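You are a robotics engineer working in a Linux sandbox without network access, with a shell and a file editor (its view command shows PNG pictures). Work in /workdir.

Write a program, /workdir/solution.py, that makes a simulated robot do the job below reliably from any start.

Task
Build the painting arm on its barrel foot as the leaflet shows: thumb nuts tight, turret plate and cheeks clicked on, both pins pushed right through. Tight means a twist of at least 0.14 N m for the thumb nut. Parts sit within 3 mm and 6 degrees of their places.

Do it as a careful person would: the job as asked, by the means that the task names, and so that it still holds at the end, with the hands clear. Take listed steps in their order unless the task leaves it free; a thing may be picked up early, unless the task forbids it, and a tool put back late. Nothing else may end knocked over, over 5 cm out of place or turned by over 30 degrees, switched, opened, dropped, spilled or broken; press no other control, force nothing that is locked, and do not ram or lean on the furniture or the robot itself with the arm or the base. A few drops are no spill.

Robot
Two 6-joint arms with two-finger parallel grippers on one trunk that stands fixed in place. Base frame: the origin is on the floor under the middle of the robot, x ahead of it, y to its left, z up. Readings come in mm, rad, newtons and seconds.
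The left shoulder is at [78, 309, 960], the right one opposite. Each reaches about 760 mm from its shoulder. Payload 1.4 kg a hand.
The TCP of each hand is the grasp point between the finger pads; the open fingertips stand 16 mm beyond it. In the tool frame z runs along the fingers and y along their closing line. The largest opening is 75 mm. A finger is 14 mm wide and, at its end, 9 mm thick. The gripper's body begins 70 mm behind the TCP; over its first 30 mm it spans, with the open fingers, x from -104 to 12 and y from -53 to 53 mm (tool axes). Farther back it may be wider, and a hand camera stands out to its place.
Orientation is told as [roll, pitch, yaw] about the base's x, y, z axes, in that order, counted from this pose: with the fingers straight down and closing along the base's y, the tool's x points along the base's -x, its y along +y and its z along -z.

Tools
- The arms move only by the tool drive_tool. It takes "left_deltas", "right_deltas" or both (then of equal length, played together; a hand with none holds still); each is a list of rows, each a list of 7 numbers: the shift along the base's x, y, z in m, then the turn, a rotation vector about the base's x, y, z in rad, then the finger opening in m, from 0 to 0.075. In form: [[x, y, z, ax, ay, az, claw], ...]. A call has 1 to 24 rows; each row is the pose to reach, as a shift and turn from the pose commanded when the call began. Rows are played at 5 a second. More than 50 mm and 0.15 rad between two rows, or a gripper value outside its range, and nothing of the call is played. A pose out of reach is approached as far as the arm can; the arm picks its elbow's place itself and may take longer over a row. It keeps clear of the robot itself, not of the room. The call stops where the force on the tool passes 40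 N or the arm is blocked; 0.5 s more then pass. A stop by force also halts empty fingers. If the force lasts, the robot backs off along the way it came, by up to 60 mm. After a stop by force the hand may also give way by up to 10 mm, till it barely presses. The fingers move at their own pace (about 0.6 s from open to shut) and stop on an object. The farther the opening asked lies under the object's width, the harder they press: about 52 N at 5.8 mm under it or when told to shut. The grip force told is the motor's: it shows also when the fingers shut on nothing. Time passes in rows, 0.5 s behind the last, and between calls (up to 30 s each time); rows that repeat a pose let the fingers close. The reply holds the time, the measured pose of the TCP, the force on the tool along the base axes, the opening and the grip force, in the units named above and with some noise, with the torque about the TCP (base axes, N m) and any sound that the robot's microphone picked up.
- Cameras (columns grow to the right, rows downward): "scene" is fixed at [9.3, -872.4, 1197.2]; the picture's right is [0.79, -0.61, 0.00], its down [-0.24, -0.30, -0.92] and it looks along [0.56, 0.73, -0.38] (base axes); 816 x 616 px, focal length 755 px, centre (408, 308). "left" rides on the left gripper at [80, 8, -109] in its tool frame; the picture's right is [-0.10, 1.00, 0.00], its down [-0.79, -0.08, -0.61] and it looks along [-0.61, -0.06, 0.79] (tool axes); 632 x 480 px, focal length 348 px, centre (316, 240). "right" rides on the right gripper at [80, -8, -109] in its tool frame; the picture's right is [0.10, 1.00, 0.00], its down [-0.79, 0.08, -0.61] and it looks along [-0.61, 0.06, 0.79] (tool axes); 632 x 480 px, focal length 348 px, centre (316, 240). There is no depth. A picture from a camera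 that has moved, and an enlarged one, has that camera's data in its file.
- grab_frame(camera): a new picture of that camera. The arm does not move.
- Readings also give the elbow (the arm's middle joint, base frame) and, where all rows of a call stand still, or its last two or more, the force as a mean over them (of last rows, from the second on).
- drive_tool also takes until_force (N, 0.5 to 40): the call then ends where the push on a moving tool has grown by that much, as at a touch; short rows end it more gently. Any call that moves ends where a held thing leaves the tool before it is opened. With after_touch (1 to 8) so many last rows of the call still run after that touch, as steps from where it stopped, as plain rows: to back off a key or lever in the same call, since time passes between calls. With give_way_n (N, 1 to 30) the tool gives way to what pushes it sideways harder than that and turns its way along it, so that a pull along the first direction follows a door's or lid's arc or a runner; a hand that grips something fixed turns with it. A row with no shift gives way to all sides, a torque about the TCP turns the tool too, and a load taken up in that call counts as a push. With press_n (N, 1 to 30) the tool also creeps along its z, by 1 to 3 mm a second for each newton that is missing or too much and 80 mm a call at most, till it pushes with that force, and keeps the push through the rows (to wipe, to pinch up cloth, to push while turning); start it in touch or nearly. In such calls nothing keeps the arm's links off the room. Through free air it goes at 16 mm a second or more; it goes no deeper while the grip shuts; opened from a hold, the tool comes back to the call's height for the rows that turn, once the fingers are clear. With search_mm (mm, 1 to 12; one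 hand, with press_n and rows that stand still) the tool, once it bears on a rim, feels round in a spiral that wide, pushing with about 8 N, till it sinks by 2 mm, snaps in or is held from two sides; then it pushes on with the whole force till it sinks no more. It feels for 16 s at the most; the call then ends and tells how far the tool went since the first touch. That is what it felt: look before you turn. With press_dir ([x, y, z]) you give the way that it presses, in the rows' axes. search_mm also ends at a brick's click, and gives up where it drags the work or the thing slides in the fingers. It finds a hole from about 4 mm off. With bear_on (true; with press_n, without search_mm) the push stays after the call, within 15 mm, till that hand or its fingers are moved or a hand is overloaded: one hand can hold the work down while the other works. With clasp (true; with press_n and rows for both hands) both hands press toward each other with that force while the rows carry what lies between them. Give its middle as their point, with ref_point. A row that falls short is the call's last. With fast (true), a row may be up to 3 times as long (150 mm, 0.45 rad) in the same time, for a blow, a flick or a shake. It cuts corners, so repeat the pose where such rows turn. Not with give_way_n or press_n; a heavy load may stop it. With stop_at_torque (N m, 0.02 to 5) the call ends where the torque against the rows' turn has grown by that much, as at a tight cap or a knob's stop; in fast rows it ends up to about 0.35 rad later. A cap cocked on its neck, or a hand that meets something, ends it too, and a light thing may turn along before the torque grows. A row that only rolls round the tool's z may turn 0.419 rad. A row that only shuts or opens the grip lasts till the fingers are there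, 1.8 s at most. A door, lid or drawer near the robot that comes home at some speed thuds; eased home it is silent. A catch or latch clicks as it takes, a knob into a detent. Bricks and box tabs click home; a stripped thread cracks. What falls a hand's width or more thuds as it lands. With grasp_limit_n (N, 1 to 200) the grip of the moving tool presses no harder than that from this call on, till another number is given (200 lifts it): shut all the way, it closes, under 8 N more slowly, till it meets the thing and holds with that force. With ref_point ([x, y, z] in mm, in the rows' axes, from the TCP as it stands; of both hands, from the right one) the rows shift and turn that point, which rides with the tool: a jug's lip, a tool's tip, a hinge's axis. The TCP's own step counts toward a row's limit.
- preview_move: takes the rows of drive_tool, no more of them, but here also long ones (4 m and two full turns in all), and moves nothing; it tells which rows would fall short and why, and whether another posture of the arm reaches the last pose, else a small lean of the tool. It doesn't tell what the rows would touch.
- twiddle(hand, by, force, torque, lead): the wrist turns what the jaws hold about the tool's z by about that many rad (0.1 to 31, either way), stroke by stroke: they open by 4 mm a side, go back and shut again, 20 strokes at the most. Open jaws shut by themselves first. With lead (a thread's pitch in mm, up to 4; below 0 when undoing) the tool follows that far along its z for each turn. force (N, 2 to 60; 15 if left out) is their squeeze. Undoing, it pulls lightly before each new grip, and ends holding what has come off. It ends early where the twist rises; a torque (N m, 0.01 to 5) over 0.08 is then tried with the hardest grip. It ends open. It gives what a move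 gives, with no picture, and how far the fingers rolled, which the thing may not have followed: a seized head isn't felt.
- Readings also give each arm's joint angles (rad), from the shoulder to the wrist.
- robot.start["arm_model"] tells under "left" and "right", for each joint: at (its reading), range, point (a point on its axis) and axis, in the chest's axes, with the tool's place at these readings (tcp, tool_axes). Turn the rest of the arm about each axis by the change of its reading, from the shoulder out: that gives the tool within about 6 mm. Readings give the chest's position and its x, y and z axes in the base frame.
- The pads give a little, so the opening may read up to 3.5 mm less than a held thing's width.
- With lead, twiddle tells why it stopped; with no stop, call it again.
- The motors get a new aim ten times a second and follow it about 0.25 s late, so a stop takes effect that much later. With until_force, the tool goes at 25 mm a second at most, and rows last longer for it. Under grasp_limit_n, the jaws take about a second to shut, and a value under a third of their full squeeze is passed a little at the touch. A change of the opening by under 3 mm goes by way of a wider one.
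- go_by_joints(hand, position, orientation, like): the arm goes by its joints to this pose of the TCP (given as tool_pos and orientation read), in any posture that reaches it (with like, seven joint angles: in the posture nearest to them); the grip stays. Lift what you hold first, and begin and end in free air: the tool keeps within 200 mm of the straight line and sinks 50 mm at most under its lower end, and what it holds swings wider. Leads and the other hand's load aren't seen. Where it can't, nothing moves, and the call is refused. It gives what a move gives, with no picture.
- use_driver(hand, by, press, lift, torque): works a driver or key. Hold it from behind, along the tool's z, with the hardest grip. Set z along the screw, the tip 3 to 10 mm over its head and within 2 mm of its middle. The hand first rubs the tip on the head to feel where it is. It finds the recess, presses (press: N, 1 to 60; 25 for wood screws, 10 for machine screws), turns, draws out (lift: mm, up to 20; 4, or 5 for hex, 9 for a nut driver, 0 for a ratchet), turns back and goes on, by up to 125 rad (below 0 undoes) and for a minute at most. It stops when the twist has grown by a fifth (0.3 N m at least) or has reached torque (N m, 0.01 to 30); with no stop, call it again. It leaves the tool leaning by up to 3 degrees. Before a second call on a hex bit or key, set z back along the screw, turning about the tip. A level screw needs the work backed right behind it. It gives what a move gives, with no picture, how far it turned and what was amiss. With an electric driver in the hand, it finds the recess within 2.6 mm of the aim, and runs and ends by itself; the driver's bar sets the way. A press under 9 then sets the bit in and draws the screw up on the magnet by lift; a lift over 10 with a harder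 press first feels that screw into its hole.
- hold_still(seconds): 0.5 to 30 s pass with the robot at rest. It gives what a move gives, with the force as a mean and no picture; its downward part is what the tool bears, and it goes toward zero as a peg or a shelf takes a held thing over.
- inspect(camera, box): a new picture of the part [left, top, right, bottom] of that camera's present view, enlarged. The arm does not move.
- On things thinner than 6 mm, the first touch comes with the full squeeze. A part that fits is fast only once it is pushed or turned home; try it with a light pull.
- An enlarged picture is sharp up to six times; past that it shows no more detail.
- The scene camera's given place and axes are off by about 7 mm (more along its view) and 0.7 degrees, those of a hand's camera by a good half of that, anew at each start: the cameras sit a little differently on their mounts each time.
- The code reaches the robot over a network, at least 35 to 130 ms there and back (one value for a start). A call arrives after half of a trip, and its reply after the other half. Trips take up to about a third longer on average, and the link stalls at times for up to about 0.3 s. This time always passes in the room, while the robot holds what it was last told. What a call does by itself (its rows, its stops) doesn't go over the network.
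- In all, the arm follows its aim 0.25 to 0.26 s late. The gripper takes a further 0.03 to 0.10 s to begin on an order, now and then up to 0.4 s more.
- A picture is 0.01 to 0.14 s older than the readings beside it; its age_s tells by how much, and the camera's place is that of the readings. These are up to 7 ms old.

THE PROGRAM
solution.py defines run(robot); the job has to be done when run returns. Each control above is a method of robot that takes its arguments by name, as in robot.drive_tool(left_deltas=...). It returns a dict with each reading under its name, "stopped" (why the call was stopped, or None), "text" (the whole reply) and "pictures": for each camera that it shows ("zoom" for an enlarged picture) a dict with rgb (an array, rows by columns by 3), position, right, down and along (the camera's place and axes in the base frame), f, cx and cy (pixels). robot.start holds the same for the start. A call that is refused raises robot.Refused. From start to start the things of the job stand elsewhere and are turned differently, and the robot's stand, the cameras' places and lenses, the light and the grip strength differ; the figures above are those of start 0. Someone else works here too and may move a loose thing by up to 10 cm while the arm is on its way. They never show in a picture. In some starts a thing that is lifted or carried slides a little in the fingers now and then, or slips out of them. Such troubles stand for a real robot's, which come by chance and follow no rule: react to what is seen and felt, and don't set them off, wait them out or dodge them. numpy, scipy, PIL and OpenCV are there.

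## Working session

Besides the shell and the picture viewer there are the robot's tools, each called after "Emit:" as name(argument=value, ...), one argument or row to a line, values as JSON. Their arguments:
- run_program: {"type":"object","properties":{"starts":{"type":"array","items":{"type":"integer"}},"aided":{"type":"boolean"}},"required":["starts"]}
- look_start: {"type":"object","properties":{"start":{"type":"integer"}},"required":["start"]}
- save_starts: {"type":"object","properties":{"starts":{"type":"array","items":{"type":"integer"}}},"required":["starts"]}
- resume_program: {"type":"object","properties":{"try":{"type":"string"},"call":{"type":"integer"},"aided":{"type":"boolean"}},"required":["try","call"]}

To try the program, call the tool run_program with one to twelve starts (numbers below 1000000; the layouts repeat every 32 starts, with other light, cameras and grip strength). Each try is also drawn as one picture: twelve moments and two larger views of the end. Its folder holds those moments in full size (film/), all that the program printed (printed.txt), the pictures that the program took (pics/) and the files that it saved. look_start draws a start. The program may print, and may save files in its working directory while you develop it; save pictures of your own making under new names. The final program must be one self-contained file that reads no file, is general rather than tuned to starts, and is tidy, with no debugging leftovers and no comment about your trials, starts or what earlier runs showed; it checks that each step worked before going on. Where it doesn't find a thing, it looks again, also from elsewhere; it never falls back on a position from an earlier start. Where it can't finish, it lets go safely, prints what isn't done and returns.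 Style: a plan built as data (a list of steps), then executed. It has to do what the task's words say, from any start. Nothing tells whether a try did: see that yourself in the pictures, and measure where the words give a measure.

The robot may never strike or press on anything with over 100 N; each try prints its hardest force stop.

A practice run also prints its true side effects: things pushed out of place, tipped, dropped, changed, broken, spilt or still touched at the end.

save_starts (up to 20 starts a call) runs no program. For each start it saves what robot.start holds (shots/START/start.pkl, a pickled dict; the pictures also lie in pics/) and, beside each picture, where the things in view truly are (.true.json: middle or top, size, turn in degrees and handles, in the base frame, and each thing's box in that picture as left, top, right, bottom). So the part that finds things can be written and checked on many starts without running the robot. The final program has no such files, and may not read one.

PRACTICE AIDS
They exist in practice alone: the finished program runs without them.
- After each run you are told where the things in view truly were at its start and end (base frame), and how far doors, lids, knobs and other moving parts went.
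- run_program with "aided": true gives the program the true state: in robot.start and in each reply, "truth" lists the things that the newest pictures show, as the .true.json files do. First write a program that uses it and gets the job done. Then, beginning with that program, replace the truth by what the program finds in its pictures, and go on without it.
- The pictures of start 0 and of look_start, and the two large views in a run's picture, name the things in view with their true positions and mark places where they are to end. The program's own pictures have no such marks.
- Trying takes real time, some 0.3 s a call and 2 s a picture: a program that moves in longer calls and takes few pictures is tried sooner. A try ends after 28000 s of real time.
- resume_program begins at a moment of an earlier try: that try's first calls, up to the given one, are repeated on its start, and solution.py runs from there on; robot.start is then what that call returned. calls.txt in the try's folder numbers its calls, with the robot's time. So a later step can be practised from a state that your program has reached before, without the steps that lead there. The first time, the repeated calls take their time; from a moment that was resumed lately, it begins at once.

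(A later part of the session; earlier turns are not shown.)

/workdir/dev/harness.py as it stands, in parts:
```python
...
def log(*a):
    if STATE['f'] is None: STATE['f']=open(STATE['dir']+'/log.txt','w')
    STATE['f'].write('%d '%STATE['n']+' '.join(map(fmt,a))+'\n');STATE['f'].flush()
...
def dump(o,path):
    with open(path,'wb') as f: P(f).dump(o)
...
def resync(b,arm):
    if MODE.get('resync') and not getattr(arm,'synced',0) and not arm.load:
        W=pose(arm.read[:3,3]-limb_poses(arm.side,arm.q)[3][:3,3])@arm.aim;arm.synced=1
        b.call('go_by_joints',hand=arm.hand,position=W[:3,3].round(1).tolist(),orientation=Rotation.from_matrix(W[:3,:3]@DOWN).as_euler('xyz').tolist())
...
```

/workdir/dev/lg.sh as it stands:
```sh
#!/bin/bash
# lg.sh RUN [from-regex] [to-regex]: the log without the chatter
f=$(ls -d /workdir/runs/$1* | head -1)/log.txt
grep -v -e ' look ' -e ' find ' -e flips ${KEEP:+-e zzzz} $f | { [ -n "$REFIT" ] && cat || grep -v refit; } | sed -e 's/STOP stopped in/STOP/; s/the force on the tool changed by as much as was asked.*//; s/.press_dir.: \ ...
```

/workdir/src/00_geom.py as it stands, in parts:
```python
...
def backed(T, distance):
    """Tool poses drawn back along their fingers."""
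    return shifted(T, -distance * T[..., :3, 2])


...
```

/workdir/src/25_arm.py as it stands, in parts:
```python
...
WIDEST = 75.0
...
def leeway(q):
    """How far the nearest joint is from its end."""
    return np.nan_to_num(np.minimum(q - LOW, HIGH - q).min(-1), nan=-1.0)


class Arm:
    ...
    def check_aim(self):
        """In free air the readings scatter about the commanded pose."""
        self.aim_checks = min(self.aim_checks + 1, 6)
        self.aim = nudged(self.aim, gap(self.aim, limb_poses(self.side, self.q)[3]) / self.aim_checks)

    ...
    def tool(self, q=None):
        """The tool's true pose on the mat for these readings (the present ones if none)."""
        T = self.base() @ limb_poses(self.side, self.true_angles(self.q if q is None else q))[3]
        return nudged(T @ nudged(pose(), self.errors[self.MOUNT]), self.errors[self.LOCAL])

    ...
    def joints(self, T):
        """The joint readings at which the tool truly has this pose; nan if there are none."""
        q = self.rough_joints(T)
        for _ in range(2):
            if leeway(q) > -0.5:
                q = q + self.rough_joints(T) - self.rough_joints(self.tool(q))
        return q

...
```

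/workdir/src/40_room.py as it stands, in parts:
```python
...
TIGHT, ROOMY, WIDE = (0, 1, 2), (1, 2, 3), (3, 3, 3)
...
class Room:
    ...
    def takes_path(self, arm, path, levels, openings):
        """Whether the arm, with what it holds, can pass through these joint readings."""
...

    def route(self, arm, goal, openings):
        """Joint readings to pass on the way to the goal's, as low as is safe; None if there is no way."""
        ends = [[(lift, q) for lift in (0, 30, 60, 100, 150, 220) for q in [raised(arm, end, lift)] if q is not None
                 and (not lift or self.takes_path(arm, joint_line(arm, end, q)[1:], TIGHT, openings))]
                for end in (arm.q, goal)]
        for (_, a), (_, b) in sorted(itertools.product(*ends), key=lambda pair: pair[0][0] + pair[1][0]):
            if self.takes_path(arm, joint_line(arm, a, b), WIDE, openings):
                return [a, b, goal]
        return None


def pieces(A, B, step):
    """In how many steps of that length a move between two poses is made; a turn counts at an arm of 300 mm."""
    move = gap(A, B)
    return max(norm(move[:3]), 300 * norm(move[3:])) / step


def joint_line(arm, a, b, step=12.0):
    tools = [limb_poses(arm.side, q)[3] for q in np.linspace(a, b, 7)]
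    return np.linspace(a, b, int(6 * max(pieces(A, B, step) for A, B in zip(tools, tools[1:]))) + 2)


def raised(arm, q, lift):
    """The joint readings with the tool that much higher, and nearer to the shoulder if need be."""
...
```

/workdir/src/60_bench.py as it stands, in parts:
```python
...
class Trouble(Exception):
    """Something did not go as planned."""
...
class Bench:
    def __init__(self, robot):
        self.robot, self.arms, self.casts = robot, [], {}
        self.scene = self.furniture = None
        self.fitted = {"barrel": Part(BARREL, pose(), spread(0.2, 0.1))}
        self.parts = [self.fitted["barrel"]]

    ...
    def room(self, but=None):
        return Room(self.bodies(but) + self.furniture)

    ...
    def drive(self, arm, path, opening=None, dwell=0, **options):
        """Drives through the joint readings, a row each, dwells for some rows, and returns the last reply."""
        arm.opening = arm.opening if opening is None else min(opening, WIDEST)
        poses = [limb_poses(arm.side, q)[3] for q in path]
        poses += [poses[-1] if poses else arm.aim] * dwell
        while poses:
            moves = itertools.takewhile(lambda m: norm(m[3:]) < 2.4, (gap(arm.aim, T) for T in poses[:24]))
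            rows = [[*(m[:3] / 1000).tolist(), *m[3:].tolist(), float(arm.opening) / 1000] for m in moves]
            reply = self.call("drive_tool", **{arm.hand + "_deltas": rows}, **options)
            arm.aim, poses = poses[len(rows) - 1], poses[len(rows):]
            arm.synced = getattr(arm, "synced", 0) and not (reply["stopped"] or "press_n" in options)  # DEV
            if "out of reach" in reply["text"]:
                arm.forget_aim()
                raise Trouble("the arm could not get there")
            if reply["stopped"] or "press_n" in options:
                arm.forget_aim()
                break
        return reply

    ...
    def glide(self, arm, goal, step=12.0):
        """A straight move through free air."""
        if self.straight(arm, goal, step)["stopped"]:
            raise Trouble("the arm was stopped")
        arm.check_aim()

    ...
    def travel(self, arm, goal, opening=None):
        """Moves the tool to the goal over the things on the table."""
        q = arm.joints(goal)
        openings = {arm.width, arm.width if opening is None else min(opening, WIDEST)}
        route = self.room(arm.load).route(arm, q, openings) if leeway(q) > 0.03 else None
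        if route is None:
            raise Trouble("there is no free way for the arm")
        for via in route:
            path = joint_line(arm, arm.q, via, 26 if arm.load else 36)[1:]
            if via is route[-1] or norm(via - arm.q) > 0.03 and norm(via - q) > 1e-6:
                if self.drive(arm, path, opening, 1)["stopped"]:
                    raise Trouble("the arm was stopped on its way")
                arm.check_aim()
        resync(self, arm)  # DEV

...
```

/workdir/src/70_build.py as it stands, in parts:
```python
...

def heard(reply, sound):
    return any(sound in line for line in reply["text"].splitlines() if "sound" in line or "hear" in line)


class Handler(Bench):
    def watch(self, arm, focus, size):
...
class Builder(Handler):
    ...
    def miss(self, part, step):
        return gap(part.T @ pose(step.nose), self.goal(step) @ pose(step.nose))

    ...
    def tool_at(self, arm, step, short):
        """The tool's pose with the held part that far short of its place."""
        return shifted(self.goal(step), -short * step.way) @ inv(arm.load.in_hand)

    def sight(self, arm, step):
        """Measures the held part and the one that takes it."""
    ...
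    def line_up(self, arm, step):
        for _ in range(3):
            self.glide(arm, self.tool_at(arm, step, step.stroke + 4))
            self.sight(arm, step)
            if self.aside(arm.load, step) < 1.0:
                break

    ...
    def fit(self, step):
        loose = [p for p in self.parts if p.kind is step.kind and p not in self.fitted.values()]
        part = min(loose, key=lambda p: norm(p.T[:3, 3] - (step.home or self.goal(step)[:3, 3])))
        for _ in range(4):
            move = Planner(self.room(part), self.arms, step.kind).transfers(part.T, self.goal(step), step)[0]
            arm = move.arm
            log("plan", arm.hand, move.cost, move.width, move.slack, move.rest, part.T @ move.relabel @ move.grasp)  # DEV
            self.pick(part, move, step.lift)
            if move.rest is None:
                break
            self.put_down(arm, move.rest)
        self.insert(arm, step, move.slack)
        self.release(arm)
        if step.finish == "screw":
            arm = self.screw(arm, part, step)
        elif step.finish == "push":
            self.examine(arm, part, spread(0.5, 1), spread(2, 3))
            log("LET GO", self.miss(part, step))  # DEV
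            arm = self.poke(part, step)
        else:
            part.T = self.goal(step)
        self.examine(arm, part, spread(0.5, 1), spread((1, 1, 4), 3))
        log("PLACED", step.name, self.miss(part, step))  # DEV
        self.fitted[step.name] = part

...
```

View /workdir/view/leaf_r.png

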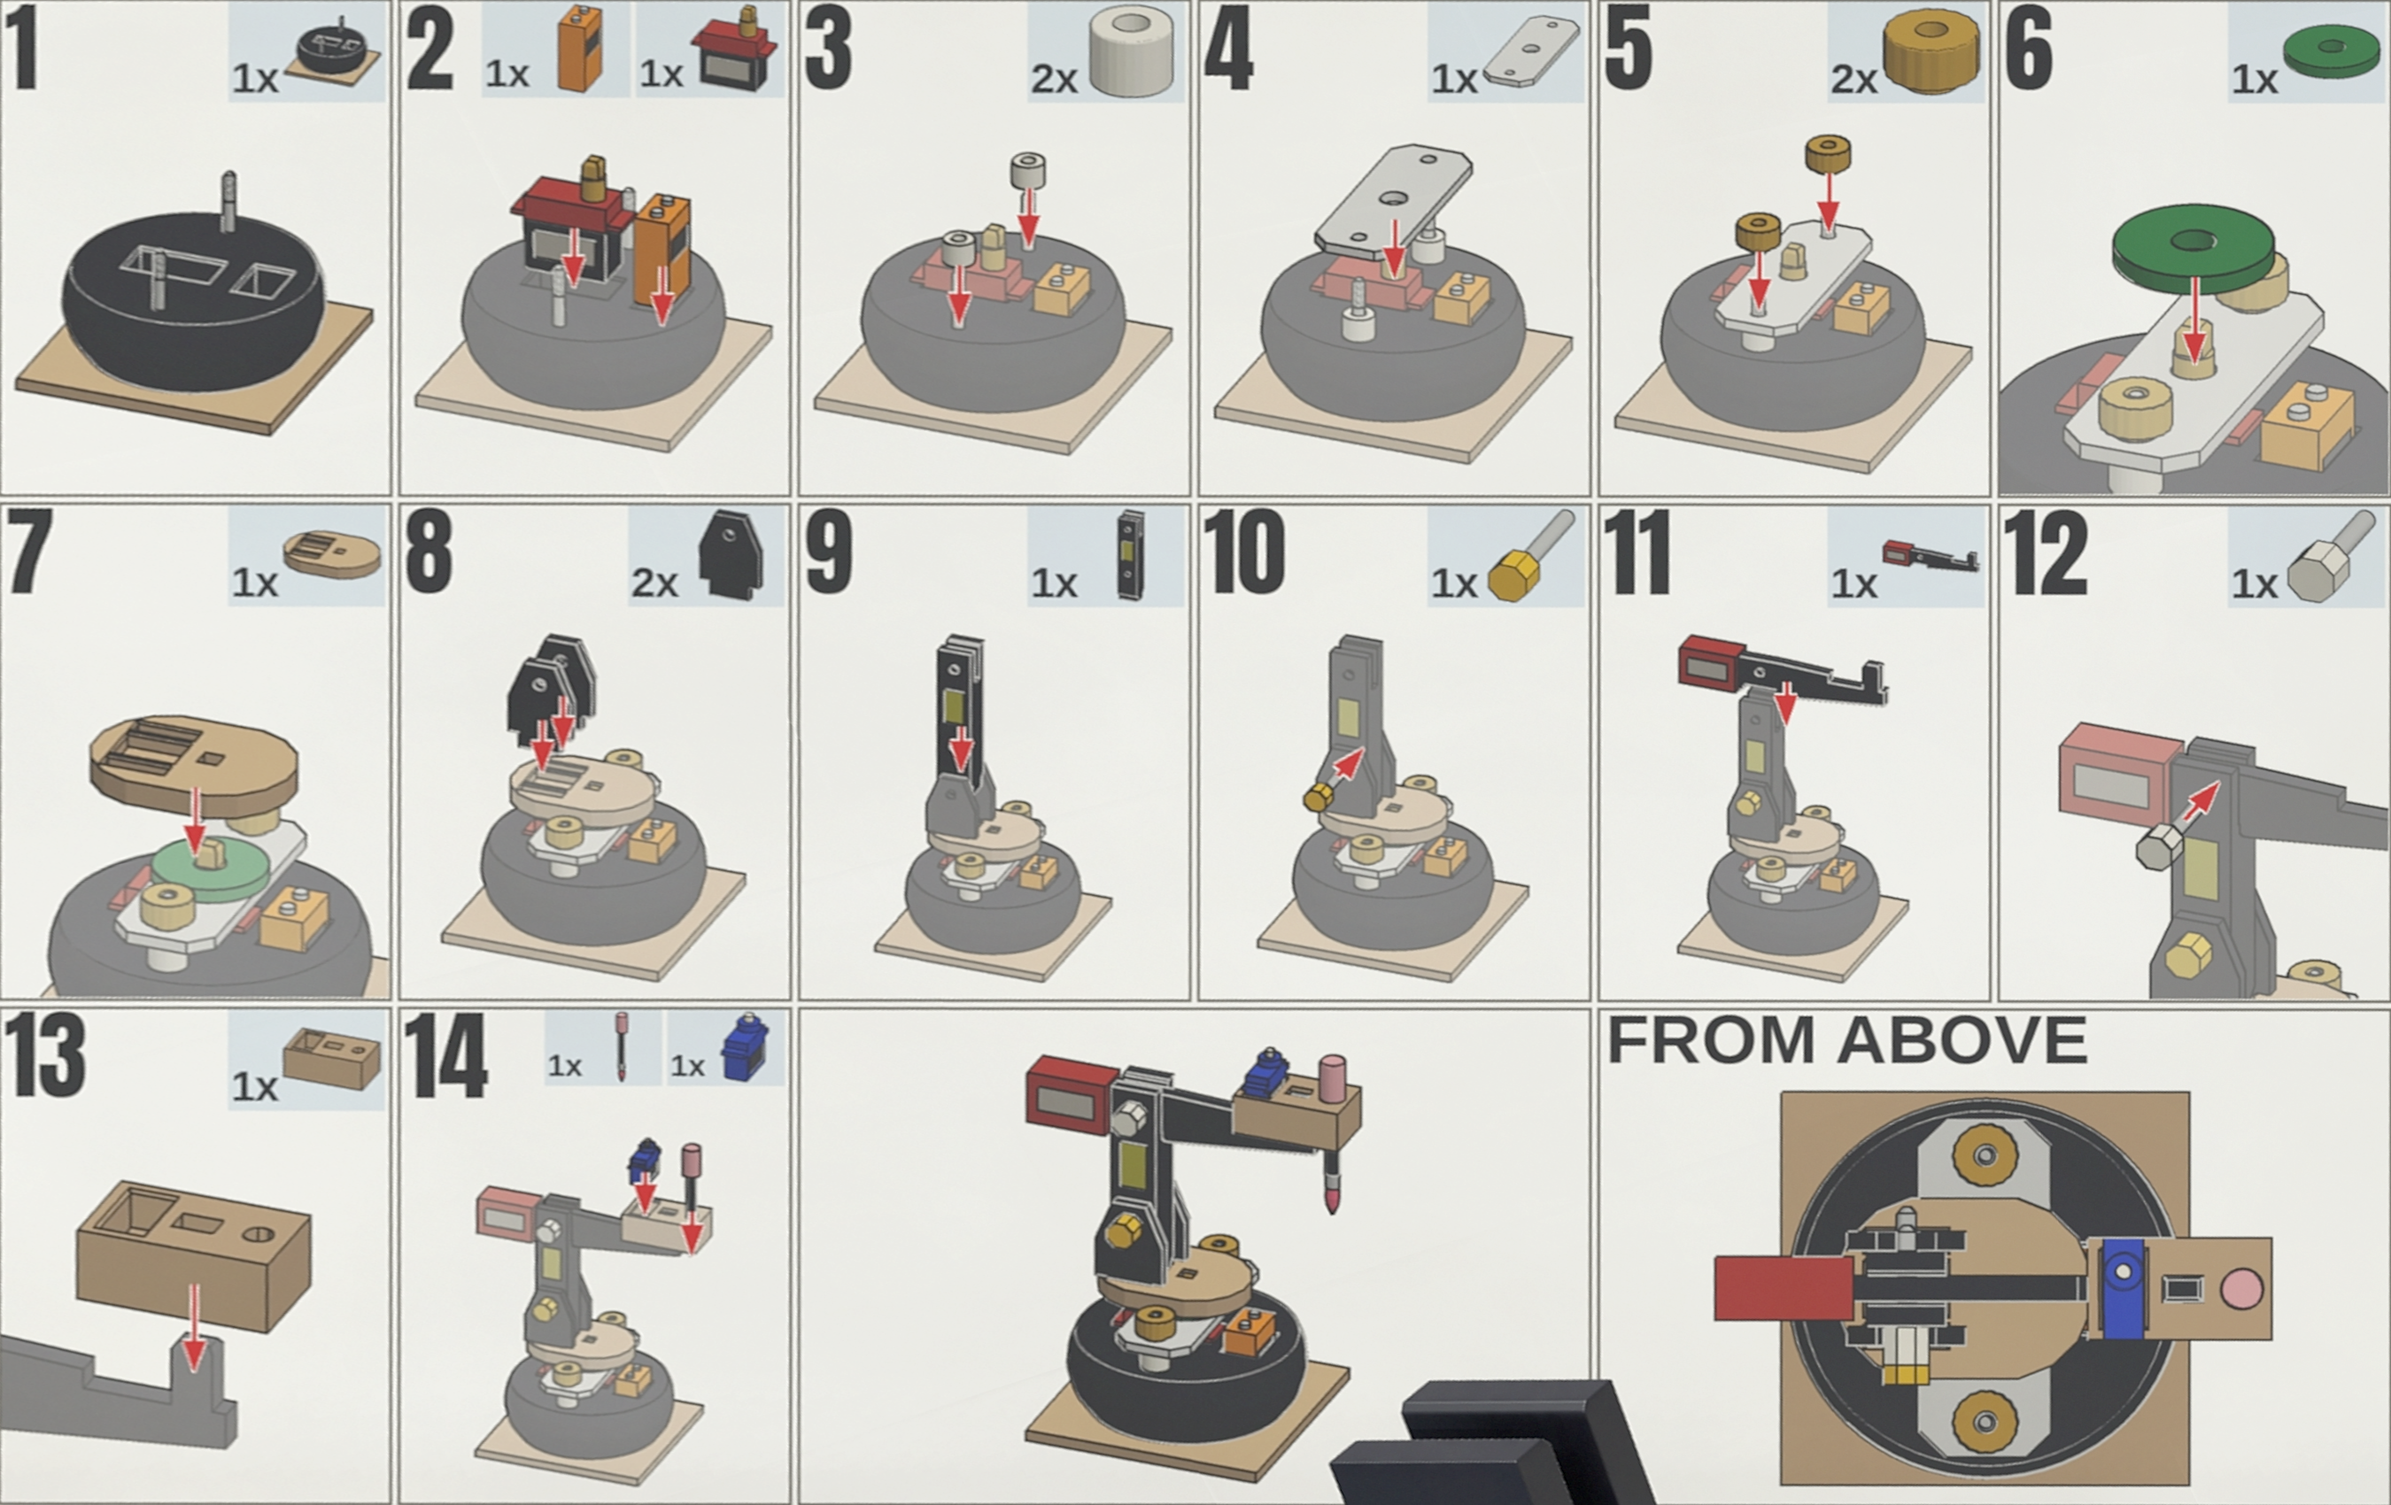

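```bash
cd /workdir && python - <<'E'
import re
def sub(f,a,b,n=1):
    s=open(f).read();assert a in s,(f,a);open(f,'w').write(s.replace(a,b,n))
s=open('src/40_room.py').read()
a=s.index('    def route(self');b=s.index('def pieces(')
s=s[:a]+'''    def exits(self, arm, q, opening):
        """Ways up into the open from these joint readings: (height, joint readings to pass)."""
        found = []
        for back in (0, 40):
            out = arm.joints(backed(arm.tool(q), back)) if back else q
            if back and not (leeway(out) > 0.04 and self.takes_path(arm, np.array([out]), TIGHT, [opening])):
                break
            for lift in (0, 30, 60, 100, 150, 220):
                up = raised(arm, out, lift)
                if up is not None and (not lift or self.takes_path(arm, joint_line(arm, out, up)[1:], TIGHT, [opening])):
                    found.append((lift + back, [out] * bool(back) + [up] * bool(lift)))
            if len(found) > 2 or arm.load:
                break
        return found

    def route(self, arm, goal, opening):
        """The legs (joint readings, opening) of a way to the goal, as low as is safe; None if there is none."""
        pairs = itertools.product(self.exits(arm, arm.q, arm.width), self.exits(arm, goal, opening))
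        for (_, out), (_, back_in) in sorted(pairs, key=lambda pair: pair[0][0] + pair[1][0]):
            out, down = [arm.q, *out], [goal, *back_in][::-1]
            if self.takes_path(arm, joint_line(arm, out[-1], down[0]), WIDE, {arm.width, opening}):
                return [(q, None) for q in out[1:]] + [(q, None if arm.load else opening) for q in down]
        return None


'''+s[b:]
open('src/40_room.py','w').write(s)
s=open('src/60_bench.py').read()
a=s.index('        q = arm.joints(goal)\n        openings');b=s.index('        resync(self')
s=s[:a]+'''        q, opening = arm.joints(goal), arm.width if arm.load else min(arm.opening if opening is None else opening, WIDEST)
        route = self.room(arm.load).route(arm, q, opening) if leeway(q) > 0.03 else None
        if route is None:
            raise Trouble("there is no free way for the arm")
        for via, opening in route:
            if self.drive(arm, joint_line(arm, arm.q, via, 26 if arm.load else 36)[1:], opening, 1)["stopped"]:
                raise Trouble("the arm was stopped on its way")
            arm.check_aim()
'''+s[b:]
sub_s=s.replace('''            if "out of reach" in reply["text"]:''','''            self.sounds += [reply["heard"]] if reply.get("heard") else []
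            if "out of reach" in reply["text"]:''').replace('self.robot, self.arms, self.casts = robot, [], {}','self.robot, self.arms, self.casts, self.sounds = robot, [], {}, []')
open('src/60_bench.py','w').write(sub_s)
sub('src/25_arm.py','min(self.aim_checks + 1, 6)','min(self.aim_checks + 1, 3)')
sub('src/70_build.py','''def heard(reply, sound):
    return any(sound in line for line in reply["text"].splitlines() if "sound" in line or "hear" in line)


''','')
sub('src/70_build.py','''        for _ in range(3):
            self.glide(arm, self.tool_at(arm, step, step.stroke + 4))
            self.sight(arm, step)
''','''        for _ in range(4):
            arm.aim_checks = 1
            self.glide(arm, self.tool_at(arm, step, step.stroke + 4))
            self.sight(arm, step)
''')
sub('src/70_build.py','''        log("PLACED", step.name, self.miss(part, step))  # DEV''','''        log("PLACED", step.name, self.miss(part, step), self.sounds)  # DEV''')
E
python - <<'E'
import json
up=["base servo","bearing ring","turret plate","far cheek","near cheek","upper link","shoulder pin","forearm","elbow pin","wrist block","wrist servo","brush"]
up.remove("bearing ring")
json.dump({"only":up},open('/workdir/dev/mode.json','w'))
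E
cat dev/mock.py | head -60; ALL=1 python dev/t_plan.py 9 15
```

```text
from harness import *
class Mock:
    """Ideal kinematics, no physics, stale pictures."""
    Refused=KeyError
    def __init__(s,n):
        s.start=pickle.load(open(f'/workdir/shots/{n}/start.pkl','rb'));s.r={k:v for k,v in s.start.items() if k!='pictures'};s.calls=0
    def drive_tool(s,**k):
        for h,side in SIDES.items():
            rows=k.get(h+'_deltas')
            if not rows: continue
            T0=limb_poses(side,np.delete(s.r[h+'_joint angles'],2))[3];P=T0;assert len(rows)<=24
            for x in rows:
                T=nudged(T0,np.r_[np.array(x[:3])*1e3,x[3:6]]);g=gap(P,T);assert norm(g[:3])<50 and norm(g[3:])<.15,g;P=T;q=joints_for(side,T);assert leeway(q)>0
            s.r[h+'_joint angles']=np.insert(q,2,0);s.r[h+'_width']=x[6]*1e3;s.calls+=1
        return dict(s.r,stopped=None,text='')
    def grab_frame(s,camera,**k): return dict(pictures={camera:s.start['pictures'][camera],'zoom':s.start['pictures'][camera]})
    inspect=grab_frame
if __name__=='__main__':
    STATE['dir']='/workdir/view'
    for n in sys.argv[1:]:
        m=Mock(n);b=Bench(m);t0=time.time()
        b.look=lambda arm:print(arm.hand,arm.q,arm.tool()[:3,3]) or []
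        b.survey();print(m.calls,time.time()-t0)
start 9 [406.  -6.]
  battery        1s  | s5 l c1.1 w26 tilt 11>10 az 90
  base servo     1s  | s0 l c0.9 w20 tilt 0>0 az 90
  far spacer     1s  | s0 l c1.8 w15 tilt 10>10 az -120
  near spacer    2s  | s6 l c1.2 w15 tilt 0>0 az 105
  bridge plate   1s  | s0 l c0.6 w40 tilt 10>10 az 180
  far thumb nut  1s  | s5 l c0.6 w20 tilt 10>10 az 150 sweep left 120 tilt 10
  near thumb nut 1s  | s5 l c0.3 w20 tilt 0>0 az 165 sweep left 120 tilt 10
  bearing ring   1s  | s4 l c1.0 w44 tilt 0>0 az 180
  turret plate   1s  | s0 l c0.5 w57 tilt 0>0 az 90 poke 253 c0.2 [0.0 0.0 -1.0]
  far cheek      1s  | s0 l c0.5 w36 tilt 10>10 az 180 poke 184 c0.3 [0.2 -0.1 -1.0]
  near cheek     0s  | s0 l c0.6 w6 tilt 0>0 az 90 poke 229 c0.2 [0.1 -0.2 -1.0]
  upper link     1s  | s0 r c1.1 w24 tilt 30>30 az 180
  shoulder pin   2s  | s0 r c7.7 w14 tilt 0>5 az -175 @-20,-204 | s18 r c3.4 w14 tilt 35>57 az 149 poke 33 c0.4 [0.9 0.0 -0.3]
  forearm        1s  | s0 r c1.3 w8 tilt 30>30 az -90
  elbow pin      2s  | s0 r c7.2 w14 tilt 0>8 az -172 @-16,-203 | s6 r c2.9 w14 tilt 42>50 az 180 poke 46 c0.4 [0.9 0.0 -0.3]
  wrist block    1s  | s0 r c1.7 w56 tilt 36>20 az 180
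  wrist servo    4s  | s0 r c5.7 w12 tilt 0>0 az -90 @-4,-293 | s7 r c2.0 w12 tilt 20>20 az 180
  brush          1s  | s3 r c1.2 w13 tilt 30>30 az 180
start 15 [460.  44.]
  battery        0s  | s5 l c1.4 w17 tilt 21>20 az 180
  base servo     0s  | s5 l c1.2 w20 tilt 10>10 az 90
  far spacer     1s  | s6 l c2.1 w15 tilt 0>0 az -105
  near spacer    2s  | s0 l c1.0 w15 tilt 10>10 az 180
  bridge plate   1s  | s0 l c0.6 w40 tilt 10>10 az 180
  far thumb nut  1s  | s5 l c1.3 w20 tilt 20>20 az 165 sweep left 120 tilt 20
  near thumb nut 2s  | s5 l c0.4 w20 tilt 0>0 az -135 sweep left 120 tilt 10
  bearing ring   1s  | s4 l c1.0 w44 tilt 10>10 az 180
  turret plate   0s  | s0 l c0.8 w57 tilt 10>10 az 90 poke 156 c0.4 [0.3 -0.2 -0.9]
  far cheek      0s  | s0 l c0.5 w36 tilt 10>10 az 180 poke 107 c0.4 [0.3 -0.2 -0.9]
  near cheek     0s  | s0 l c0.7 w36 tilt 10>10 az 180 poke 134 c0.3 [0.2 -0.1 -1.0]
  upper link     0s  | s0 r c1.5 w24 tilt 40>40 az 180
  shoulder pin   2s  | s0 r c7.7 w14 tilt 0>5 az -145 @-20,-170 | s18 r c3.4 w14 tilt 35>57 az 149 poke 31 c0.4 [0.9 0.0 -0.3]
  forearm        0s  | s0 r c2.1 w8 tilt 30>30 az -90
  elbow pin      1s  | s18 l c3.0 w14 tilt 20>20 az -180 poke 39 c0.4 [0.9 0.0 -0.3]
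  wrist block    5s  NONE picks [0 0] places [164  75][136.3 97.5 -5.7|-35.4 -2.1 -169.3]
  wrist servo    3s  | s0 l c5.9 w12 tilt 1>0 az 180 @-110,249 | s3 l c2.1 w12 tilt 30>30 az 180
  brush          1s  | s3 r c1.2 w13 tilt 30>30 az -165
```

Emit:
run_program(
  starts=[9,41,73,105,15],
)

```text
start 9: the program ran to its end; ended at 343 s after 289 calls; force stops 0; side effects: pa cheek0 is still touched; picture: runs/020_start9/film.png
truly, at the start (base frame, mm): base servo middle [436.0, 380.0, 770.0], turned -74.0 degrees; battery middle [254.0, 344.0, 764.0], turned -140.0 degrees; spacer middle [575.0, 133.0, 746.0], turned 74.0 degrees; spacer middle [308.0, 330.0, 746.0], turned 112.0 degrees; bridge plate middle [375.0, 120.0, 762.0], turned -90.0 degrees; bearing ring middle [380.0, 200.0, 763.0], turned -90.0 degrees; upper link middle [490.0, -325.0, 809.0], turned -90.0 degrees; forearm middle [563.0, -54.0, 759.0], turned -99.0 degrees; shoulder pin middle [296.0, -135.0, 767.0], turned -90.0 degrees; elbow pin middle [290.0, -195.0, 767.0], turned -90.0 degrees; wrist block middle [265.0, -375.0, 760.0], turned -38.0 degrees; wrist servo middle [482.0, -416.0, 755.0], turned 39.0 degrees; pink wrist brush middle [330.0, -315.0, 799.0], turned -90.0 degrees; thumb nut middle [306.0, 250.0, 758.0], turned -164.0 degrees; thumb nut middle [324.0, 370.0, 746.0], turned -39.0 degrees; turret plate middle [480.0, 182.0, 765.0], turned -90.0 degrees
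truly, at the end (base frame, mm): base servo middle [411.0, 5.0, 800.0], turned -90.0 degrees; battery middle [254.0, 344.0, 764.0], turned -140.0 degrees; spacer middle [575.0, 133.0, 746.0], turned 74.0 degrees; spacer middle [308.0, 330.0, 746.0], turned 112.0 degrees; bridge plate middle [375.0, 120.0, 762.0], turned -90.0 degrees; bearing ring middle [380.0, 200.0, 763.0], turned -90.0 degrees; upper link middle [490.0, -325.0, 809.0], turned -90.0 degrees; forearm middle [563.0, -54.0, 759.0], turned -99.0 degrees; shoulder pin middle [296.0, -135.0, 767.0], turned -90.0 degrees; elbow pin middle [290.0, -195.0, 767.0], turned -90.0 degrees; wrist block middle [265.0, -375.0, 760.0], turned -38.0 degrees; wrist servo middle [482.0, -416.0, 755.0], turned 39.0 degrees; pink wrist brush middle [330.0, -315.0, 799.0], turned -90.0 degrees; thumb nut middle [306.0, 250.0, 758.0], turned -164.0 degrees; thumb nut middle [324.0, 370.0, 746.0], turned -39.0 degrees; turret plate middle [411.0, 1.0, 826.0], turned -90.0 degrees
  raise Trouble("it would not go in")
lib.Trouble: it would not go in

start 41: the program ran to its end; ended at 378 s after 366 calls; force stops 0; side effects: none; picture: runs/020_start41/film.png
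truly, at the start (base frame, mm): base servo middle [436.0, 380.0, 770.0], turned -74.0 degrees; battery middle [254.0, 344.0, 764.0], turned -140.0 degrees; spacer middle [575.0, 133.0, 746.0], turned 74.0 degrees; spacer middle [308.0, 330.0, 746.0], turned 112.0 degrees; bridge plate middle [375.0, 120.0, 762.0], turned -90.0 degrees; bearing ring middle [380.0, 200.0, 763.0], turned -90.0 degrees; upper link middle [490.0, -325.0, 809.0], turned -90.0 degrees; forearm middle [563.0, -54.0, 759.0], turned -99.0 degrees; shoulder pin middle [296.0, -135.0, 767.0], turned -90.0 degrees; elbow pin middle [290.0, -195.0, 767.0], turned -90.0 degrees; wrist block middle [265.0, -375.0, 760.0], turned -38.0 degrees; wrist servo middle [482.0, -416.0, 755.0], turned 39.0 degrees; pink wrist brush middle [330.0, -315.0, 799.0], turned -90.0 degrees; thumb nut middle [306.0, 250.0, 758.0], turned -164.0 degrees; thumb nut middle [324.0, 370.0, 746.0], turned -39.0 degrees; turret plate middle [480.0, 182.0, 765.0], turned -90.0 degrees
truly, at the end (base frame, mm): base servo middle [410.0, 5.0, 800.0], turned -90.0 degrees; battery middle [254.0, 344.0, 764.0], turned -140.0 degrees; spacer middle [575.0, 133.0, 746.0], turned 74.0 degrees; spacer middle [308.0, 330.0, 746.0], turned 112.0 degrees; bridge plate middle [375.0, 120.0, 762.0], turned -90.0 degrees; bearing ring middle [380.0, 200.0, 763.0], turned -90.0 degrees; upper link middle [410.0, 19.0, 882.0], turned -89.0 degrees; forearm middle [563.0, -54.0, 759.0], turned -99.0 degrees; shoulder pin middle [389.0, 19.0, 863.0], turned -87.0 degrees; elbow pin middle [290.0, -195.0, 767.0], turned -90.0 degrees; wrist block middle [265.0, -375.0, 760.0], turned -38.0 degrees; wrist servo middle [482.0, -416.0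, 755.0], turned 39.0 degrees; pink wrist brush middle [330.0, -315.0, 799.0], turned -90.0 degrees; thumb nut middle [306.0, 250.0, 758.0], turned -164.0 degrees; thumb nut middle [324.0, 370.0, 746.0], turned -39.0 degrees; turret plate middle [410.0, 1.0, 826.0], turned -89.0 degrees
 free way for the arm")
lib.Trouble: there is no free way for the arm

start 73: the program ran to its end; ended at 361 s after 354 calls; force stops 0; side effects: none; picture: runs/020_start73/film.png
truly, at the start (base frame, mm): base servo middle [436.0, 380.0, 770.0], turned -74.0 degrees; battery middle [254.0, 344.0, 764.0], turned -140.0 degrees; spacer middle [575.0, 133.0, 746.0], turned 74.0 degrees; spacer middle [308.0, 330.0, 746.0], turned 112.0 degrees; bridge plate middle [375.0, 120.0, 762.0], turned -90.0 degrees; bearing ring middle [380.0, 200.0, 763.0], turned -90.0 degrees; upper link middle [490.0, -325.0, 809.0], turned -90.0 degrees; forearm middle [563.0, -54.0, 759.0], turned -99.0 degrees; shoulder pin middle [296.0, -135.0, 767.0], turned -90.0 degrees; elbow pin middle [290.0, -195.0, 767.0], turned -90.0 degrees; wrist block middle [265.0, -375.0, 760.0], turned -38.0 degrees; wrist servo middle [482.0, -416.0, 755.0], turned 39.0 degrees; pink wrist brush middle [330.0, -315.0, 799.0], turned -90.0 degrees; thumb nut middle [306.0, 250.0, 758.0], turned -164.0 degrees; thumb nut middle [324.0, 370.0, 746.0], turned -39.0 degrees; turret plate middle [480.0, 182.0, 765.0], turned -90.0 degrees
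truly, at the end (base frame, mm): base servo middle [410.0, 5.0, 800.0], turned -90.0 degrees; battery middle [254.0, 344.0, 764.0], turned -140.0 degrees; spacer middle [575.0, 133.0, 746.0], turned 74.0 degrees; spacer middle [308.0, 330.0, 746.0], turned 112.0 degrees; bridge plate middle [375.0, 120.0, 762.0], turned -90.0 degrees; bearing ring middle [380.0, 200.0, 763.0], turned -90.0 degrees; upper link middle [410.0, 19.0, 882.0], turned -90.0 degrees; forearm middle [563.0, -54.0, 759.0], turned -99.0 degrees; shoulder pin middle [387.0, 19.0, 863.0], turned -90.0 degrees; elbow pin middle [290.0, -195.0, 767.0], turned -90.0 degrees; wrist block middle [265.0, -375.0, 760.0], turned -38.0 degrees; wrist servo middle [482.0, -416.0, 755.0], turned 39.0 degrees; pink wrist brush middle [330.0, -315.0, 799.0], turned -90.0 degrees; thumb nut middle [306.0, 250.0, 758.0], turned -164.0 degrees; thumb nut middle [324.0, 370.0, 746.0], turned -39.0 degrees; turret plate middle [410.0, 2.0, 826.0], turned -90.0 degrees
 free way for the arm")
lib.Trouble: there is no free way for the arm

start 105: the program ran to its end; ended at 434 s after 387 calls; force stops 0; side effects: none; picture: runs/020_start105/film.png
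truly, at the start (base frame, mm): base servo middle [436.0, 380.0, 770.0], turned -74.0 degrees; battery middle [254.0, 344.0, 764.0], turned -140.0 degrees; spacer middle [575.0, 133.0, 746.0], turned 74.0 degrees; spacer middle [308.0, 330.0, 746.0], turned 112.0 degrees; bridge plate middle [375.0, 120.0, 762.0], turned -90.0 degrees; bearing ring middle [380.0, 200.0, 763.0], turned -90.0 degrees; upper link middle [490.0, -325.0, 809.0], turned -90.0 degrees; forearm middle [563.0, -54.0, 759.0], turned -99.0 degrees; shoulder pin middle [296.0, -135.0, 767.0], turned -90.0 degrees; elbow pin middle [290.0, -195.0, 767.0], turned -90.0 degrees; wrist block middle [265.0, -375.0, 760.0], turned -38.0 degrees; wrist servo middle [482.0, -416.0, 755.0], turned 39.0 degrees; pink wrist brush middle [330.0, -315.0, 799.0], turned -90.0 degrees; thumb nut middle [306.0, 250.0, 758.0], turned -164.0 degrees; thumb nut middle [324.0, 370.0, 746.0], turned -39.0 degrees; turret plate middle [480.0, 182.0, 765.0], turned -90.0 degrees
truly, at the end (base frame, mm): base servo middle [410.0, 5.0, 800.0], turned -90.0 degrees; battery middle [254.0, 344.0, 764.0], turned -140.0 degrees; spacer middle [575.0, 133.0, 746.0], turned 74.0 degrees; spacer middle [308.0, 330.0, 746.0], turned 112.0 degrees; bridge plate middle [375.0, 120.0, 762.0], turned -90.0 degrees; bearing ring middle [380.0, 200.0, 763.0], turned -90.0 degrees; upper link middle [410.0, 19.0, 882.0], turned -89.0 degrees; forearm middle [563.0, -54.0, 759.0], turned -99.0 degrees; shoulder pin middle [387.0, 19.0, 863.0], turned -88.0 degrees; elbow pin middle [290.0, -195.0, 767.0], turned -90.0 degrees; wrist block middle [265.0, -375.0, 760.0], turned -38.0 degrees; wrist servo middle [482.0, -416.0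, 755.0], turned 39.0 degrees; pink wrist brush middle [330.0, -315.0, 799.0], turned -90.0 degrees; thumb nut middle [306.0, 250.0, 758.0], turned -164.0 degrees; thumb nut middle [324.0, 370.0, 746.0], turned -39.0 degrees; turret plate middle [410.0, 2.0, 826.0], turned -89.0 degrees
 free way for the arm")
lib.Trouble: there is no free way for the arm

start 15: the program ran to its end; ended at 577 s after 538 calls; force stops 0; side effects: none; picture: runs/020_start15/film.png
truly, at the start (base frame, mm): base servo middle [285.0, 159.0, 782.0], turned 2.0 degrees; battery middle [572.0, 360.0, 776.0], turned 105.0 degrees; spacer middle [509.0, 446.0, 746.0], turned -159.0 degrees; spacer middle [529.0, 401.0, 746.0], turned -59.0 degrees; bridge plate middle [425.0, 170.0, 762.0], turned -90.0 degrees; bearing ring middle [430.0, 250.0, 763.0], turned -90.0 degrees; upper link middle [540.0, -275.0, 809.0], turned -90.0 degrees; forearm middle [433.0, -207.0, 771.0], turned 162.0 degrees; shoulder pin middle [346.0, -85.0, 767.0], turned -90.0 degrees; elbow pin middle [340.0, -145.0, 767.0], turned -90.0 degrees; wrist block middle [601.0, 142.0, 756.0], turned 97.0 degrees; wrist servo middle [266.0, -76.0, 755.0], turned -141.0 degrees; pink wrist brush middle [380.0, -265.0, 799.0], turned -90.0 degrees; thumb nut middle [364.0, 299.0, 758.0], turned 170.0 degrees; thumb nut middle [391.0, 359.0, 758.0], turned 63.0 degrees; turret plate middle [530.0, 232.0, 765.0], turned -90.0 degrees
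truly, at the end (base frame, mm): base servo middle [460.0, 55.0, 800.0], turned -90.0 degrees; battery middle [572.0, 360.0, 776.0], turned 105.0 degrees; spacer middle [509.0, 446.0, 746.0], turned -159.0 degrees; spacer middle [529.0, 401.0, 746.0], turned -59.0 degrees; bridge plate middle [425.0, 170.0, 762.0], turned -90.0 degrees; bearing ring middle [430.0, 250.0, 763.0], turned -90.0 degrees; upper link middle [460.0, 69.0, 882.0], turned -90.0 degrees; forearm middle [460.0, 51.0, 928.0], turned -90.0 degrees; shoulder pin middle [456.0, 69.0, 863.0], turned -90.0 degrees; elbow pin middle [458.0, 69.0, 925.0], turned -90.0 degrees; wrist block middle [601.0, 142.0, 756.0], turned 97.0 degrees; wrist servo middle [266.0, -76.0, 755.0], turned -141.0 degrees; pink wrist brush middle [380.0, -265.0, 799.0], turned -90.0 degrees; thumb nut middle [364.0, 299.0, 758.0], turned 169.0 degrees; thumb nut middle [391.0, 359.0, 758.0], turned 63.0 degrees; turret plate middle [460.0, 51.0, 826.0], turned -90.0 degrees
~~~~~~~~~~~~~~~~~~~~~~~~~~~~~~^^^
IndexError: list index out of range
```

```bash
cd /workdir; dev/lg.sh 020_start15 'CHECKPOINT upper link' | cut -c1-170
```

```text
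281 CHECKPOINT upper link cpu 82
281 plan right 1.46 24 0 None [75.5 -320.0 103.4|0.0 140.0 -0.0]
291 at grasp [0.3 -0.5 0.4|0.4 -0.1 0.0] [0.6 0.3 0.1]
292 closed 24 23.60 [-0.2 -0.5 0.4|0.4 -0.0 0.0] [-0.8 -0.2 0.4]
297 lifted 23.60 [-1.2 0.0 -0.3|0.5 0.3 -0.1]
305 MISS [2.6 1.7 -59.6|1.2 -0.7 -0.6] [2.8 3.5 0.5]
311 MISS [1.6 1.1 -52.3|0.6 -0.5 -0.3] [2.6 3.5 0.6]
317 MISS [-0.3 -0.3 -52.8|-0.4 0.0 -0.3] [-0.7 -1.1 -1.4]
318 pushed [1.2 -0.9 -0.7|-0.3 0.1 -0.2] [0.3 1.4 3.8]
323 MISS [0.4 0.6 -0.1|0.1 -0.3 -0.0] [0.8 1.4 3.1]
330 PLACED upper link [0.1 0.3 -0.3|0.1 -0.1 0.0] (snap snap snap)
330 CHECKPOINT shoulder pin cpu 88
330 plan right 7.79 14 0.00 [-20.4 -170.2 7.0|85.1 31.7 23.5] [-137.0 -130.0 28.5|0.0 180.0 0.0]
338 at grasp [-1.8 0.8 -2.0|-0.1 0.4 0.3] [1.2 -0.2 0.7]
339 closed 14 12.80 [-1.9 1.0 -0.3|0.1 0.2 -0.0] [-1.3 -0.7 0.6]
344 lifted 12.80 [1.2 -0.1 0.1|-0.7 -0.3 -0.9]
353 put down [-0.4 0.5 -0.8|0.1 -0.3 0.1] [-0.2 0.4 0.4]
355 plan right 3.48 14 18 None [-33.9 -179.8 18.9|-44.6 139.5 13.9]
363 at grasp [0.0 -0.0 -0.3|0.1 0.2 -0.6] [-1.9 -2.3 2.3]
364 closed 14 12.70 [-0.2 -1.0 -0.1|0.0 0.2 -0.4] [-1.6 -1.3 2.5]
369 lifted 12.90 [0.0 0.0 0.3|-0.0 1.3 0.0]
377 MISS [57.0 0.9 -3.4|1.2 2.2 0.2] [0.4 -0.0 0.8]
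383 MISS [46.8 -1.2 -1.6|0.1 0.5 0.1] [-1.6 -2.1 -0.2]
389 MISS [46.8 -1.1 -1.3|0.0 0.4 0.0] [-0.4 -0.4 0.3]
395 MISS [48.4 0.1 0.8|0.0 -0.0 -0.1] [-0.9 -1.4 -0.3]
396 pushed [17.7 0.9 0.4|-0.2 -0.3 0.2] [-2.5 -3.4 -0.4]
401 MISS [18.5 -0.1 -0.2|-1.1 -0.2 -0.3] [-1.8 -2.0 -0.4]
408 LET GO [18.1 0.2 -0.9|-0.8 2.0 0.4]
408 poke left 0.39 [-33.7 0.0 -1.0|0.0 110.0 0.0]
419 poked [-8.0 -0.6 2.4|-1.9 2.3 0.6] [-5.4 1.0 2.8]
425 PLACED shoulder pin [0.7 -0.3 0.2|-2.1 -0.8 -1.5] (snap snap snap)
425 CHECKPOINT forearm cpu 101
425 plan right 2.07 8.00 0 None [-51.2 -244.4 22.5|23.4 148.4 -6.1]
435 at grasp [0.6 1.6 0.2|0.0 -0.2 0.2] [-0.3 0.6 0.4]
436 closed 8.00 6.80 [-0.6 -0.1 -0.7|0.1 -0.1 0.0] [-1.2 -0.6 0.5]
439 lifted 6.80 [0.4 0.3 -0.5|-0.4 -0.1 -0.2]
447 MISS [-3.8 4.1 -43.8|0.2 0.3 0.4] [0.6 0.4 0.1]
453 MISS [-1.6 1.8 -31.1|0.6 -0.6 0.2] [3.3 2.1 1.0]
459 MISS [-0.4 -0.1 -32.0|0.6 -0.4 0.2] [1.7 0.6 -0.7]
460 pushed [0.0 -1.2 0.6|-0.1 0.3 -0.1] [0.3 0.2 0.9]
465 MISS [-0.4 -2.0 0.4|-0.3 0.5 0.0] [-0.7 -0.2 -0.9]
472 PLACED forearm [-0.6 -1.8 0.9|0.5 0.3 0.0] (snap snap snap)
472 CHECKPOINT elbow pin cpu 109
472 plan left 3.02 14 18 None [-141.6 -190.0 27.7|0.0 160.0 0.0]
484 at grasp [-0.1 -0.4 -1.7|0.1 -0.0 -0.4] [-0.8 1.1 0.7]
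485 closed 14 12.70 [-0.5 -0.1 -2.0|0.1 0.0 -0.1] [-1.4 2.6 1.0]
488 lifted 12.70 [-1.1 0.2 2.2|0.7 1.5 -0.2]
494 MISS [44.3 -0.7 -2.0|-0.8 0.4 -0.5] [2.2 -1.3 0.6]
498 MISS [37.9 0.6 -1.5|0.3 0.2 0.2] [-2.7 1.5 -1.0]
504 MISS [36.0 1.0 -0.5|0.4 0.2 0.2] [-2.0 1.4 -0.7]
508 MISS [35.9 1.1 -0.5|0.4 0.2 0.2] [-1.9 1.0 -0.7]
512 MISS [35.3 0.8 -0.2|-0.4 -0.1 0.1] [-1.8 2.2 -0.8]
513 pushed [15.7 -0.8 -0.5|-0.6 0.1 -0.2] [-2.0 1.7 -1.4]
516 MISS [16.1 0.3 -0.6|-0.2 0.1 0.1] [-2.0 1.7 -1.4]
523 LET GO [16.2 0.1 -0.5|-0.1 1.7 -0.2]
523 poke left 0.39 [-33.7 0.0 -1.0|0.0 110.0 0.0]
532 poked [-14.1 1.3 0.9|-1.9 1.4 -2.3] [-4.1 1.6 1.7]
538 PLACED elbow pin [0.5 0.9 -0.5|-1.8 0.4 0.1] (snap snap snap)
538 CHECKPOINT wrist block cpu 118
538 Traceback (most recent call last):
  File "solution.py", line 10, in run
    b.build()
    ~~~~~~~^^
  File "/workdir/src/70_build.py", line 249, in build
    self.fit(step)
    ~~~~~~~~^^^^^^
  File "/workdir/src/70_build.py", line 220, in fit
    move = Planner(self.room(part), self.arms, step.kind).transfers(part.T, self.goal(step), step)[0]
           ~~~~~~~~~~~~~~~~~~~~~~~~~~~~~~~~~~~~~~~~~~~~~~~~~~~~~~~~~~~~~~~~~~~~~~~~~~~~~~~~~~~~~~~^^^
IndexError: list index out of range

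538 END cpu 124.14
```

```bash
cd /workdir && dev/lg.sh 020_start9 'CHECKPOINT far cheek' | cut -c1-200 | head -50; dev/lg.sh 020_start41 'CHECKPOINT shoulder' | cut -c1-170 | tail -32
```

```text
127 CHECKPOINT far cheek cpu 59
127 plan left 0.51 36 0 None [68.8 280.0 34.9|0.0 170.0 0.0]
136 at grasp [-0.1 1.1 2.4|0.4 0.2 -0.2] [-2.7 0.6 0.1]
137 closed 36 34.40 [-0.9 0.6 2.4|0.2 0.3 -0.1] [-1.2 -0.2 -0.2]
142 lifted 34.40 [-1.1 -0.1 -3.5|-0.2 0.2 0.3]
148 MISS [-0.3 1.0 -24.6|0.0 1.0 0.7] [-0.1 0.2 1.0]
152 MISS [0.1 -1.2 -14.2|-0.1 -0.4 -0.5] [0.3 -0.5 0.5]
156 MISS [-0.0 -1.8 -12.4|-0.2 -0.1 -0.5] [1.8 -1.3 0.0]
160 MISS [-1.1 -0.5 -13.2|0.1 -0.1 -0.5] [-0.4 0.0 -0.1]
164 MISS [-1.1 -0.7 -13.2|0.1 -0.1 -0.3] [-0.7 0.0 -0.2]
165   >  {'until_force': 8} STOP row 4 (left hand): 
165 pushed [-1.8 1.4 -8.7|0.2 0.4 -0.2] [2.2 -1.2 2.8]
166   >  {'until_force': 8} STOP row 3 (left hand): 
166 pushed [0.1 1.7 -8.2|0.1 0.1 0.2] [-1.4 1.0 -0.7]
171 MISS [-0.4 0.5 -8.1|0.1 0.5 -0.0] [0.4 -0.1 0.8]
172   >  {'press_n': 6, , 'search_mm': 3} STOP row 10 (left hand): it sank and bears again, or is held from two sides; the commanded pose is now the measured one 
172 searched [0.4 0.6 0.5|-0.0 0.3 0.1] [0.1 0.4 5.1]
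173 pressed [1.7 0.8 3.4|0.2 0.6 0.2] [1.2 0.0 17.1]
176 MISS [-0.5 0.7 -0.2|0.0 0.9 0.4] [1.2 0.0 17.1]
183 PLACED far cheek [0.1 1.2 -0.6|-0.7 0.7 0.3] (snap snap)
183 CHECKPOINT near cheek cpu 67
183 plan left 0.69 6 0 None [-5.0 280.0 56.0|-127.3 -127.3 -0.0]
192 at grasp [0.4 -0.6 1.4|-0.2 0.2 -0.1] [-0.6 0.5 1.2]
193 closed 6 5.10 [-0.1 -0.5 1.3|-0.3 -0.0 -0.1] [-1.6 0.3 0.6]
198 lifted 5.10 [-0.3 0.1 -1.1|0.0 1.0 0.3]
206 MISS [0.5 0.7 -24.0|1.5 -0.1 -0.3] [-0.4 0.4 0.8]
210 MISS [0.1 -0.6 -12.6|0.8 -0.3 -0.3] [-1.8 1.8 -0.5]
211   >  {'until_force': 8} STOP row 4 (left hand): 
211 pushed [-1.0 -2.2 -8.4|-0.1 0.2 -0.3] [-1.4 1.1 0.5]
212   >  {'until_force': 8} STOP row 3 (left hand): 
212 pushed [-0.1 -1.9 -8.6|-0.4 0.2 -0.1] [-1.6 1.3 1.0]
215 MISS [-0.2 -2.1 -8.7|-0.3 0.2 -0.1] [-1.6 1.3 1.0]
216 searched [0.5 -2.1 -6.6|-1.4 -0.5 -0.1] [-0.7 0.1 6.8]
217 pressed [0.2 -4.7 -3.8|-2.2 0.1 0.1] [-0.3 -1.8 17.4]
222 MISS [-0.1 -3.9 -6.9|-3.0 -0.2 0.3] [-1.2 -0.7 17.9]
227 MISS [-0.1 -2.8 -7.8|-2.8 -0.8 -0.4] [0.3 -1.5 11.7]
233 MISS [-0.4 -2.5 -8.3|-0.2 -0.5 -0.3] [0.5 -1.2 10.0]
239 MISS [-0.8 -1.5 -9.0|1.7 -0.5 -0.3] [0.6 -0.3 6.2]
245 MISS [-0.6 8.4 -8.8|2.4 0.9 0.3] [0.1 0.2 1.2]
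246   >  {'until_force': 8} STOP row 4 (left hand): 
246 pushed [-0.2 7.3 -8.6|2.1 0.5 0.2] [0.3 -0.1 2.7]
247   >  {'until_force': 8} STOP row 3 (left hand): 
247 pushed [0.0 6.8 -8.3|1.3 0.2 0.3] [-2.4 2.2 0.4]
252 MISS [0.3 8.7 -8.8|1.7 0.8 0.6] [-3.3 2.8 0.9]
253 searched [1.7 9.6 -8.1|-0.1 1.4 0.9] [-0.6 0.2 7.0]
256 MISS [-0.7 7.9 -8.6|-0.2 0.0 0.7] [-0.6 0.2 7.0]
263 MISS [2.5 11.8 -9.1|1.1 -0.4 0.2] [1.6 -3.1 4.1]
267 MISS [3.1 3.7 -9.3|1.5 0.3 -0.5] [1.4 -1.3 0.8]
271 MISS [2.0 2.4 -13.5|1.0 0.7 -0.3] [-2.9 2.8 -0.6]
277 MISS [0.1 0.2 -13.7|-0.0 0.1 -0.1] [-2.5 2.5 -0.4]
313 MISS [56.3 -0.2 -2.5|-1.0 0.8 -0.1] [-0.2 0.2 1.2]
319 MISS [47.6 -1.4 -2.3|-0.6 0.3 0.1] [-1.0 -0.8 0.0]
325 MISS [47.4 0.4 0.7|-0.1 -0.0 -0.1] [0.0 0.4 0.1]
326   >  {'until_force': 8} STOP row 5 (right hand): 
326 pushed [40.0 -1.1 0.5|-0.4 -0.4 -0.6] [1.0 1.1 -0.1]
327   >  {'until_force': 8} STOP row 6 (right hand): 
327 pushed [19.9 -2.3 -0.2|0.0 -0.3 -0.3] [1.4 0.2 -0.3]
332 MISS [20.3 -1.8 -0.3|-0.4 0.3 -0.2] [0.6 1.2 -0.1]
339 MISS [44.9 2.9 -0.0|-0.0 1.4 0.8] [1.6 0.8 -1.1]
345 MISS [47.8 2.9 1.1|0.1 0.4 0.9] [-0.0 -0.1 -1.9]
351 MISS [47.9 -0.1 -0.1|0.0 0.0 0.4] [-0.5 -0.2 -0.8]
352 pushed [15.7 1.4 -0.1|0.3 0.0 0.5] [-1.4 -1.4 0.0]
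357 MISS [16.4 -0.5 -0.4|0.2 -0.1 -0.2] [-1.9 -0.9 0.2]
364 LET GO [18.3 -1.4 -0.5|-0.9 1.5 -1.3]
364 poke left 0.41 [-33.7 0.0 -1.0|0.0 110.0 0.0]
366 Traceback (most recent call last):
  File "solution.py", line 10, in run
    b.build()
    ~~~~~~~^^
  File "/workdir/src/70_build.py", line 249, in build
    self.fit(step)
    ~~~~~~~~^^^^^^
  File "/workdir/src/70_build.py", line 234, in fit
    arm = self.poke(part, step)
  File "/workdir/src/70_build.py", line 162, in poke
    self.travel(arm, shifted(part.T @ poke, -15 * step.way), 0)
    ~~~~~~~~~~~^^^^^^^^^^^^^^^^^^^^^^^^^^^^^^^^^^^^^^^^^^^^^^^^
  File "/workdir/src/60_bench.py", line 106, in travel
    raise Trouble("there is no free way for the arm")
lib.Trouble: there is no free way for the arm

366 END cpu 88.27
```

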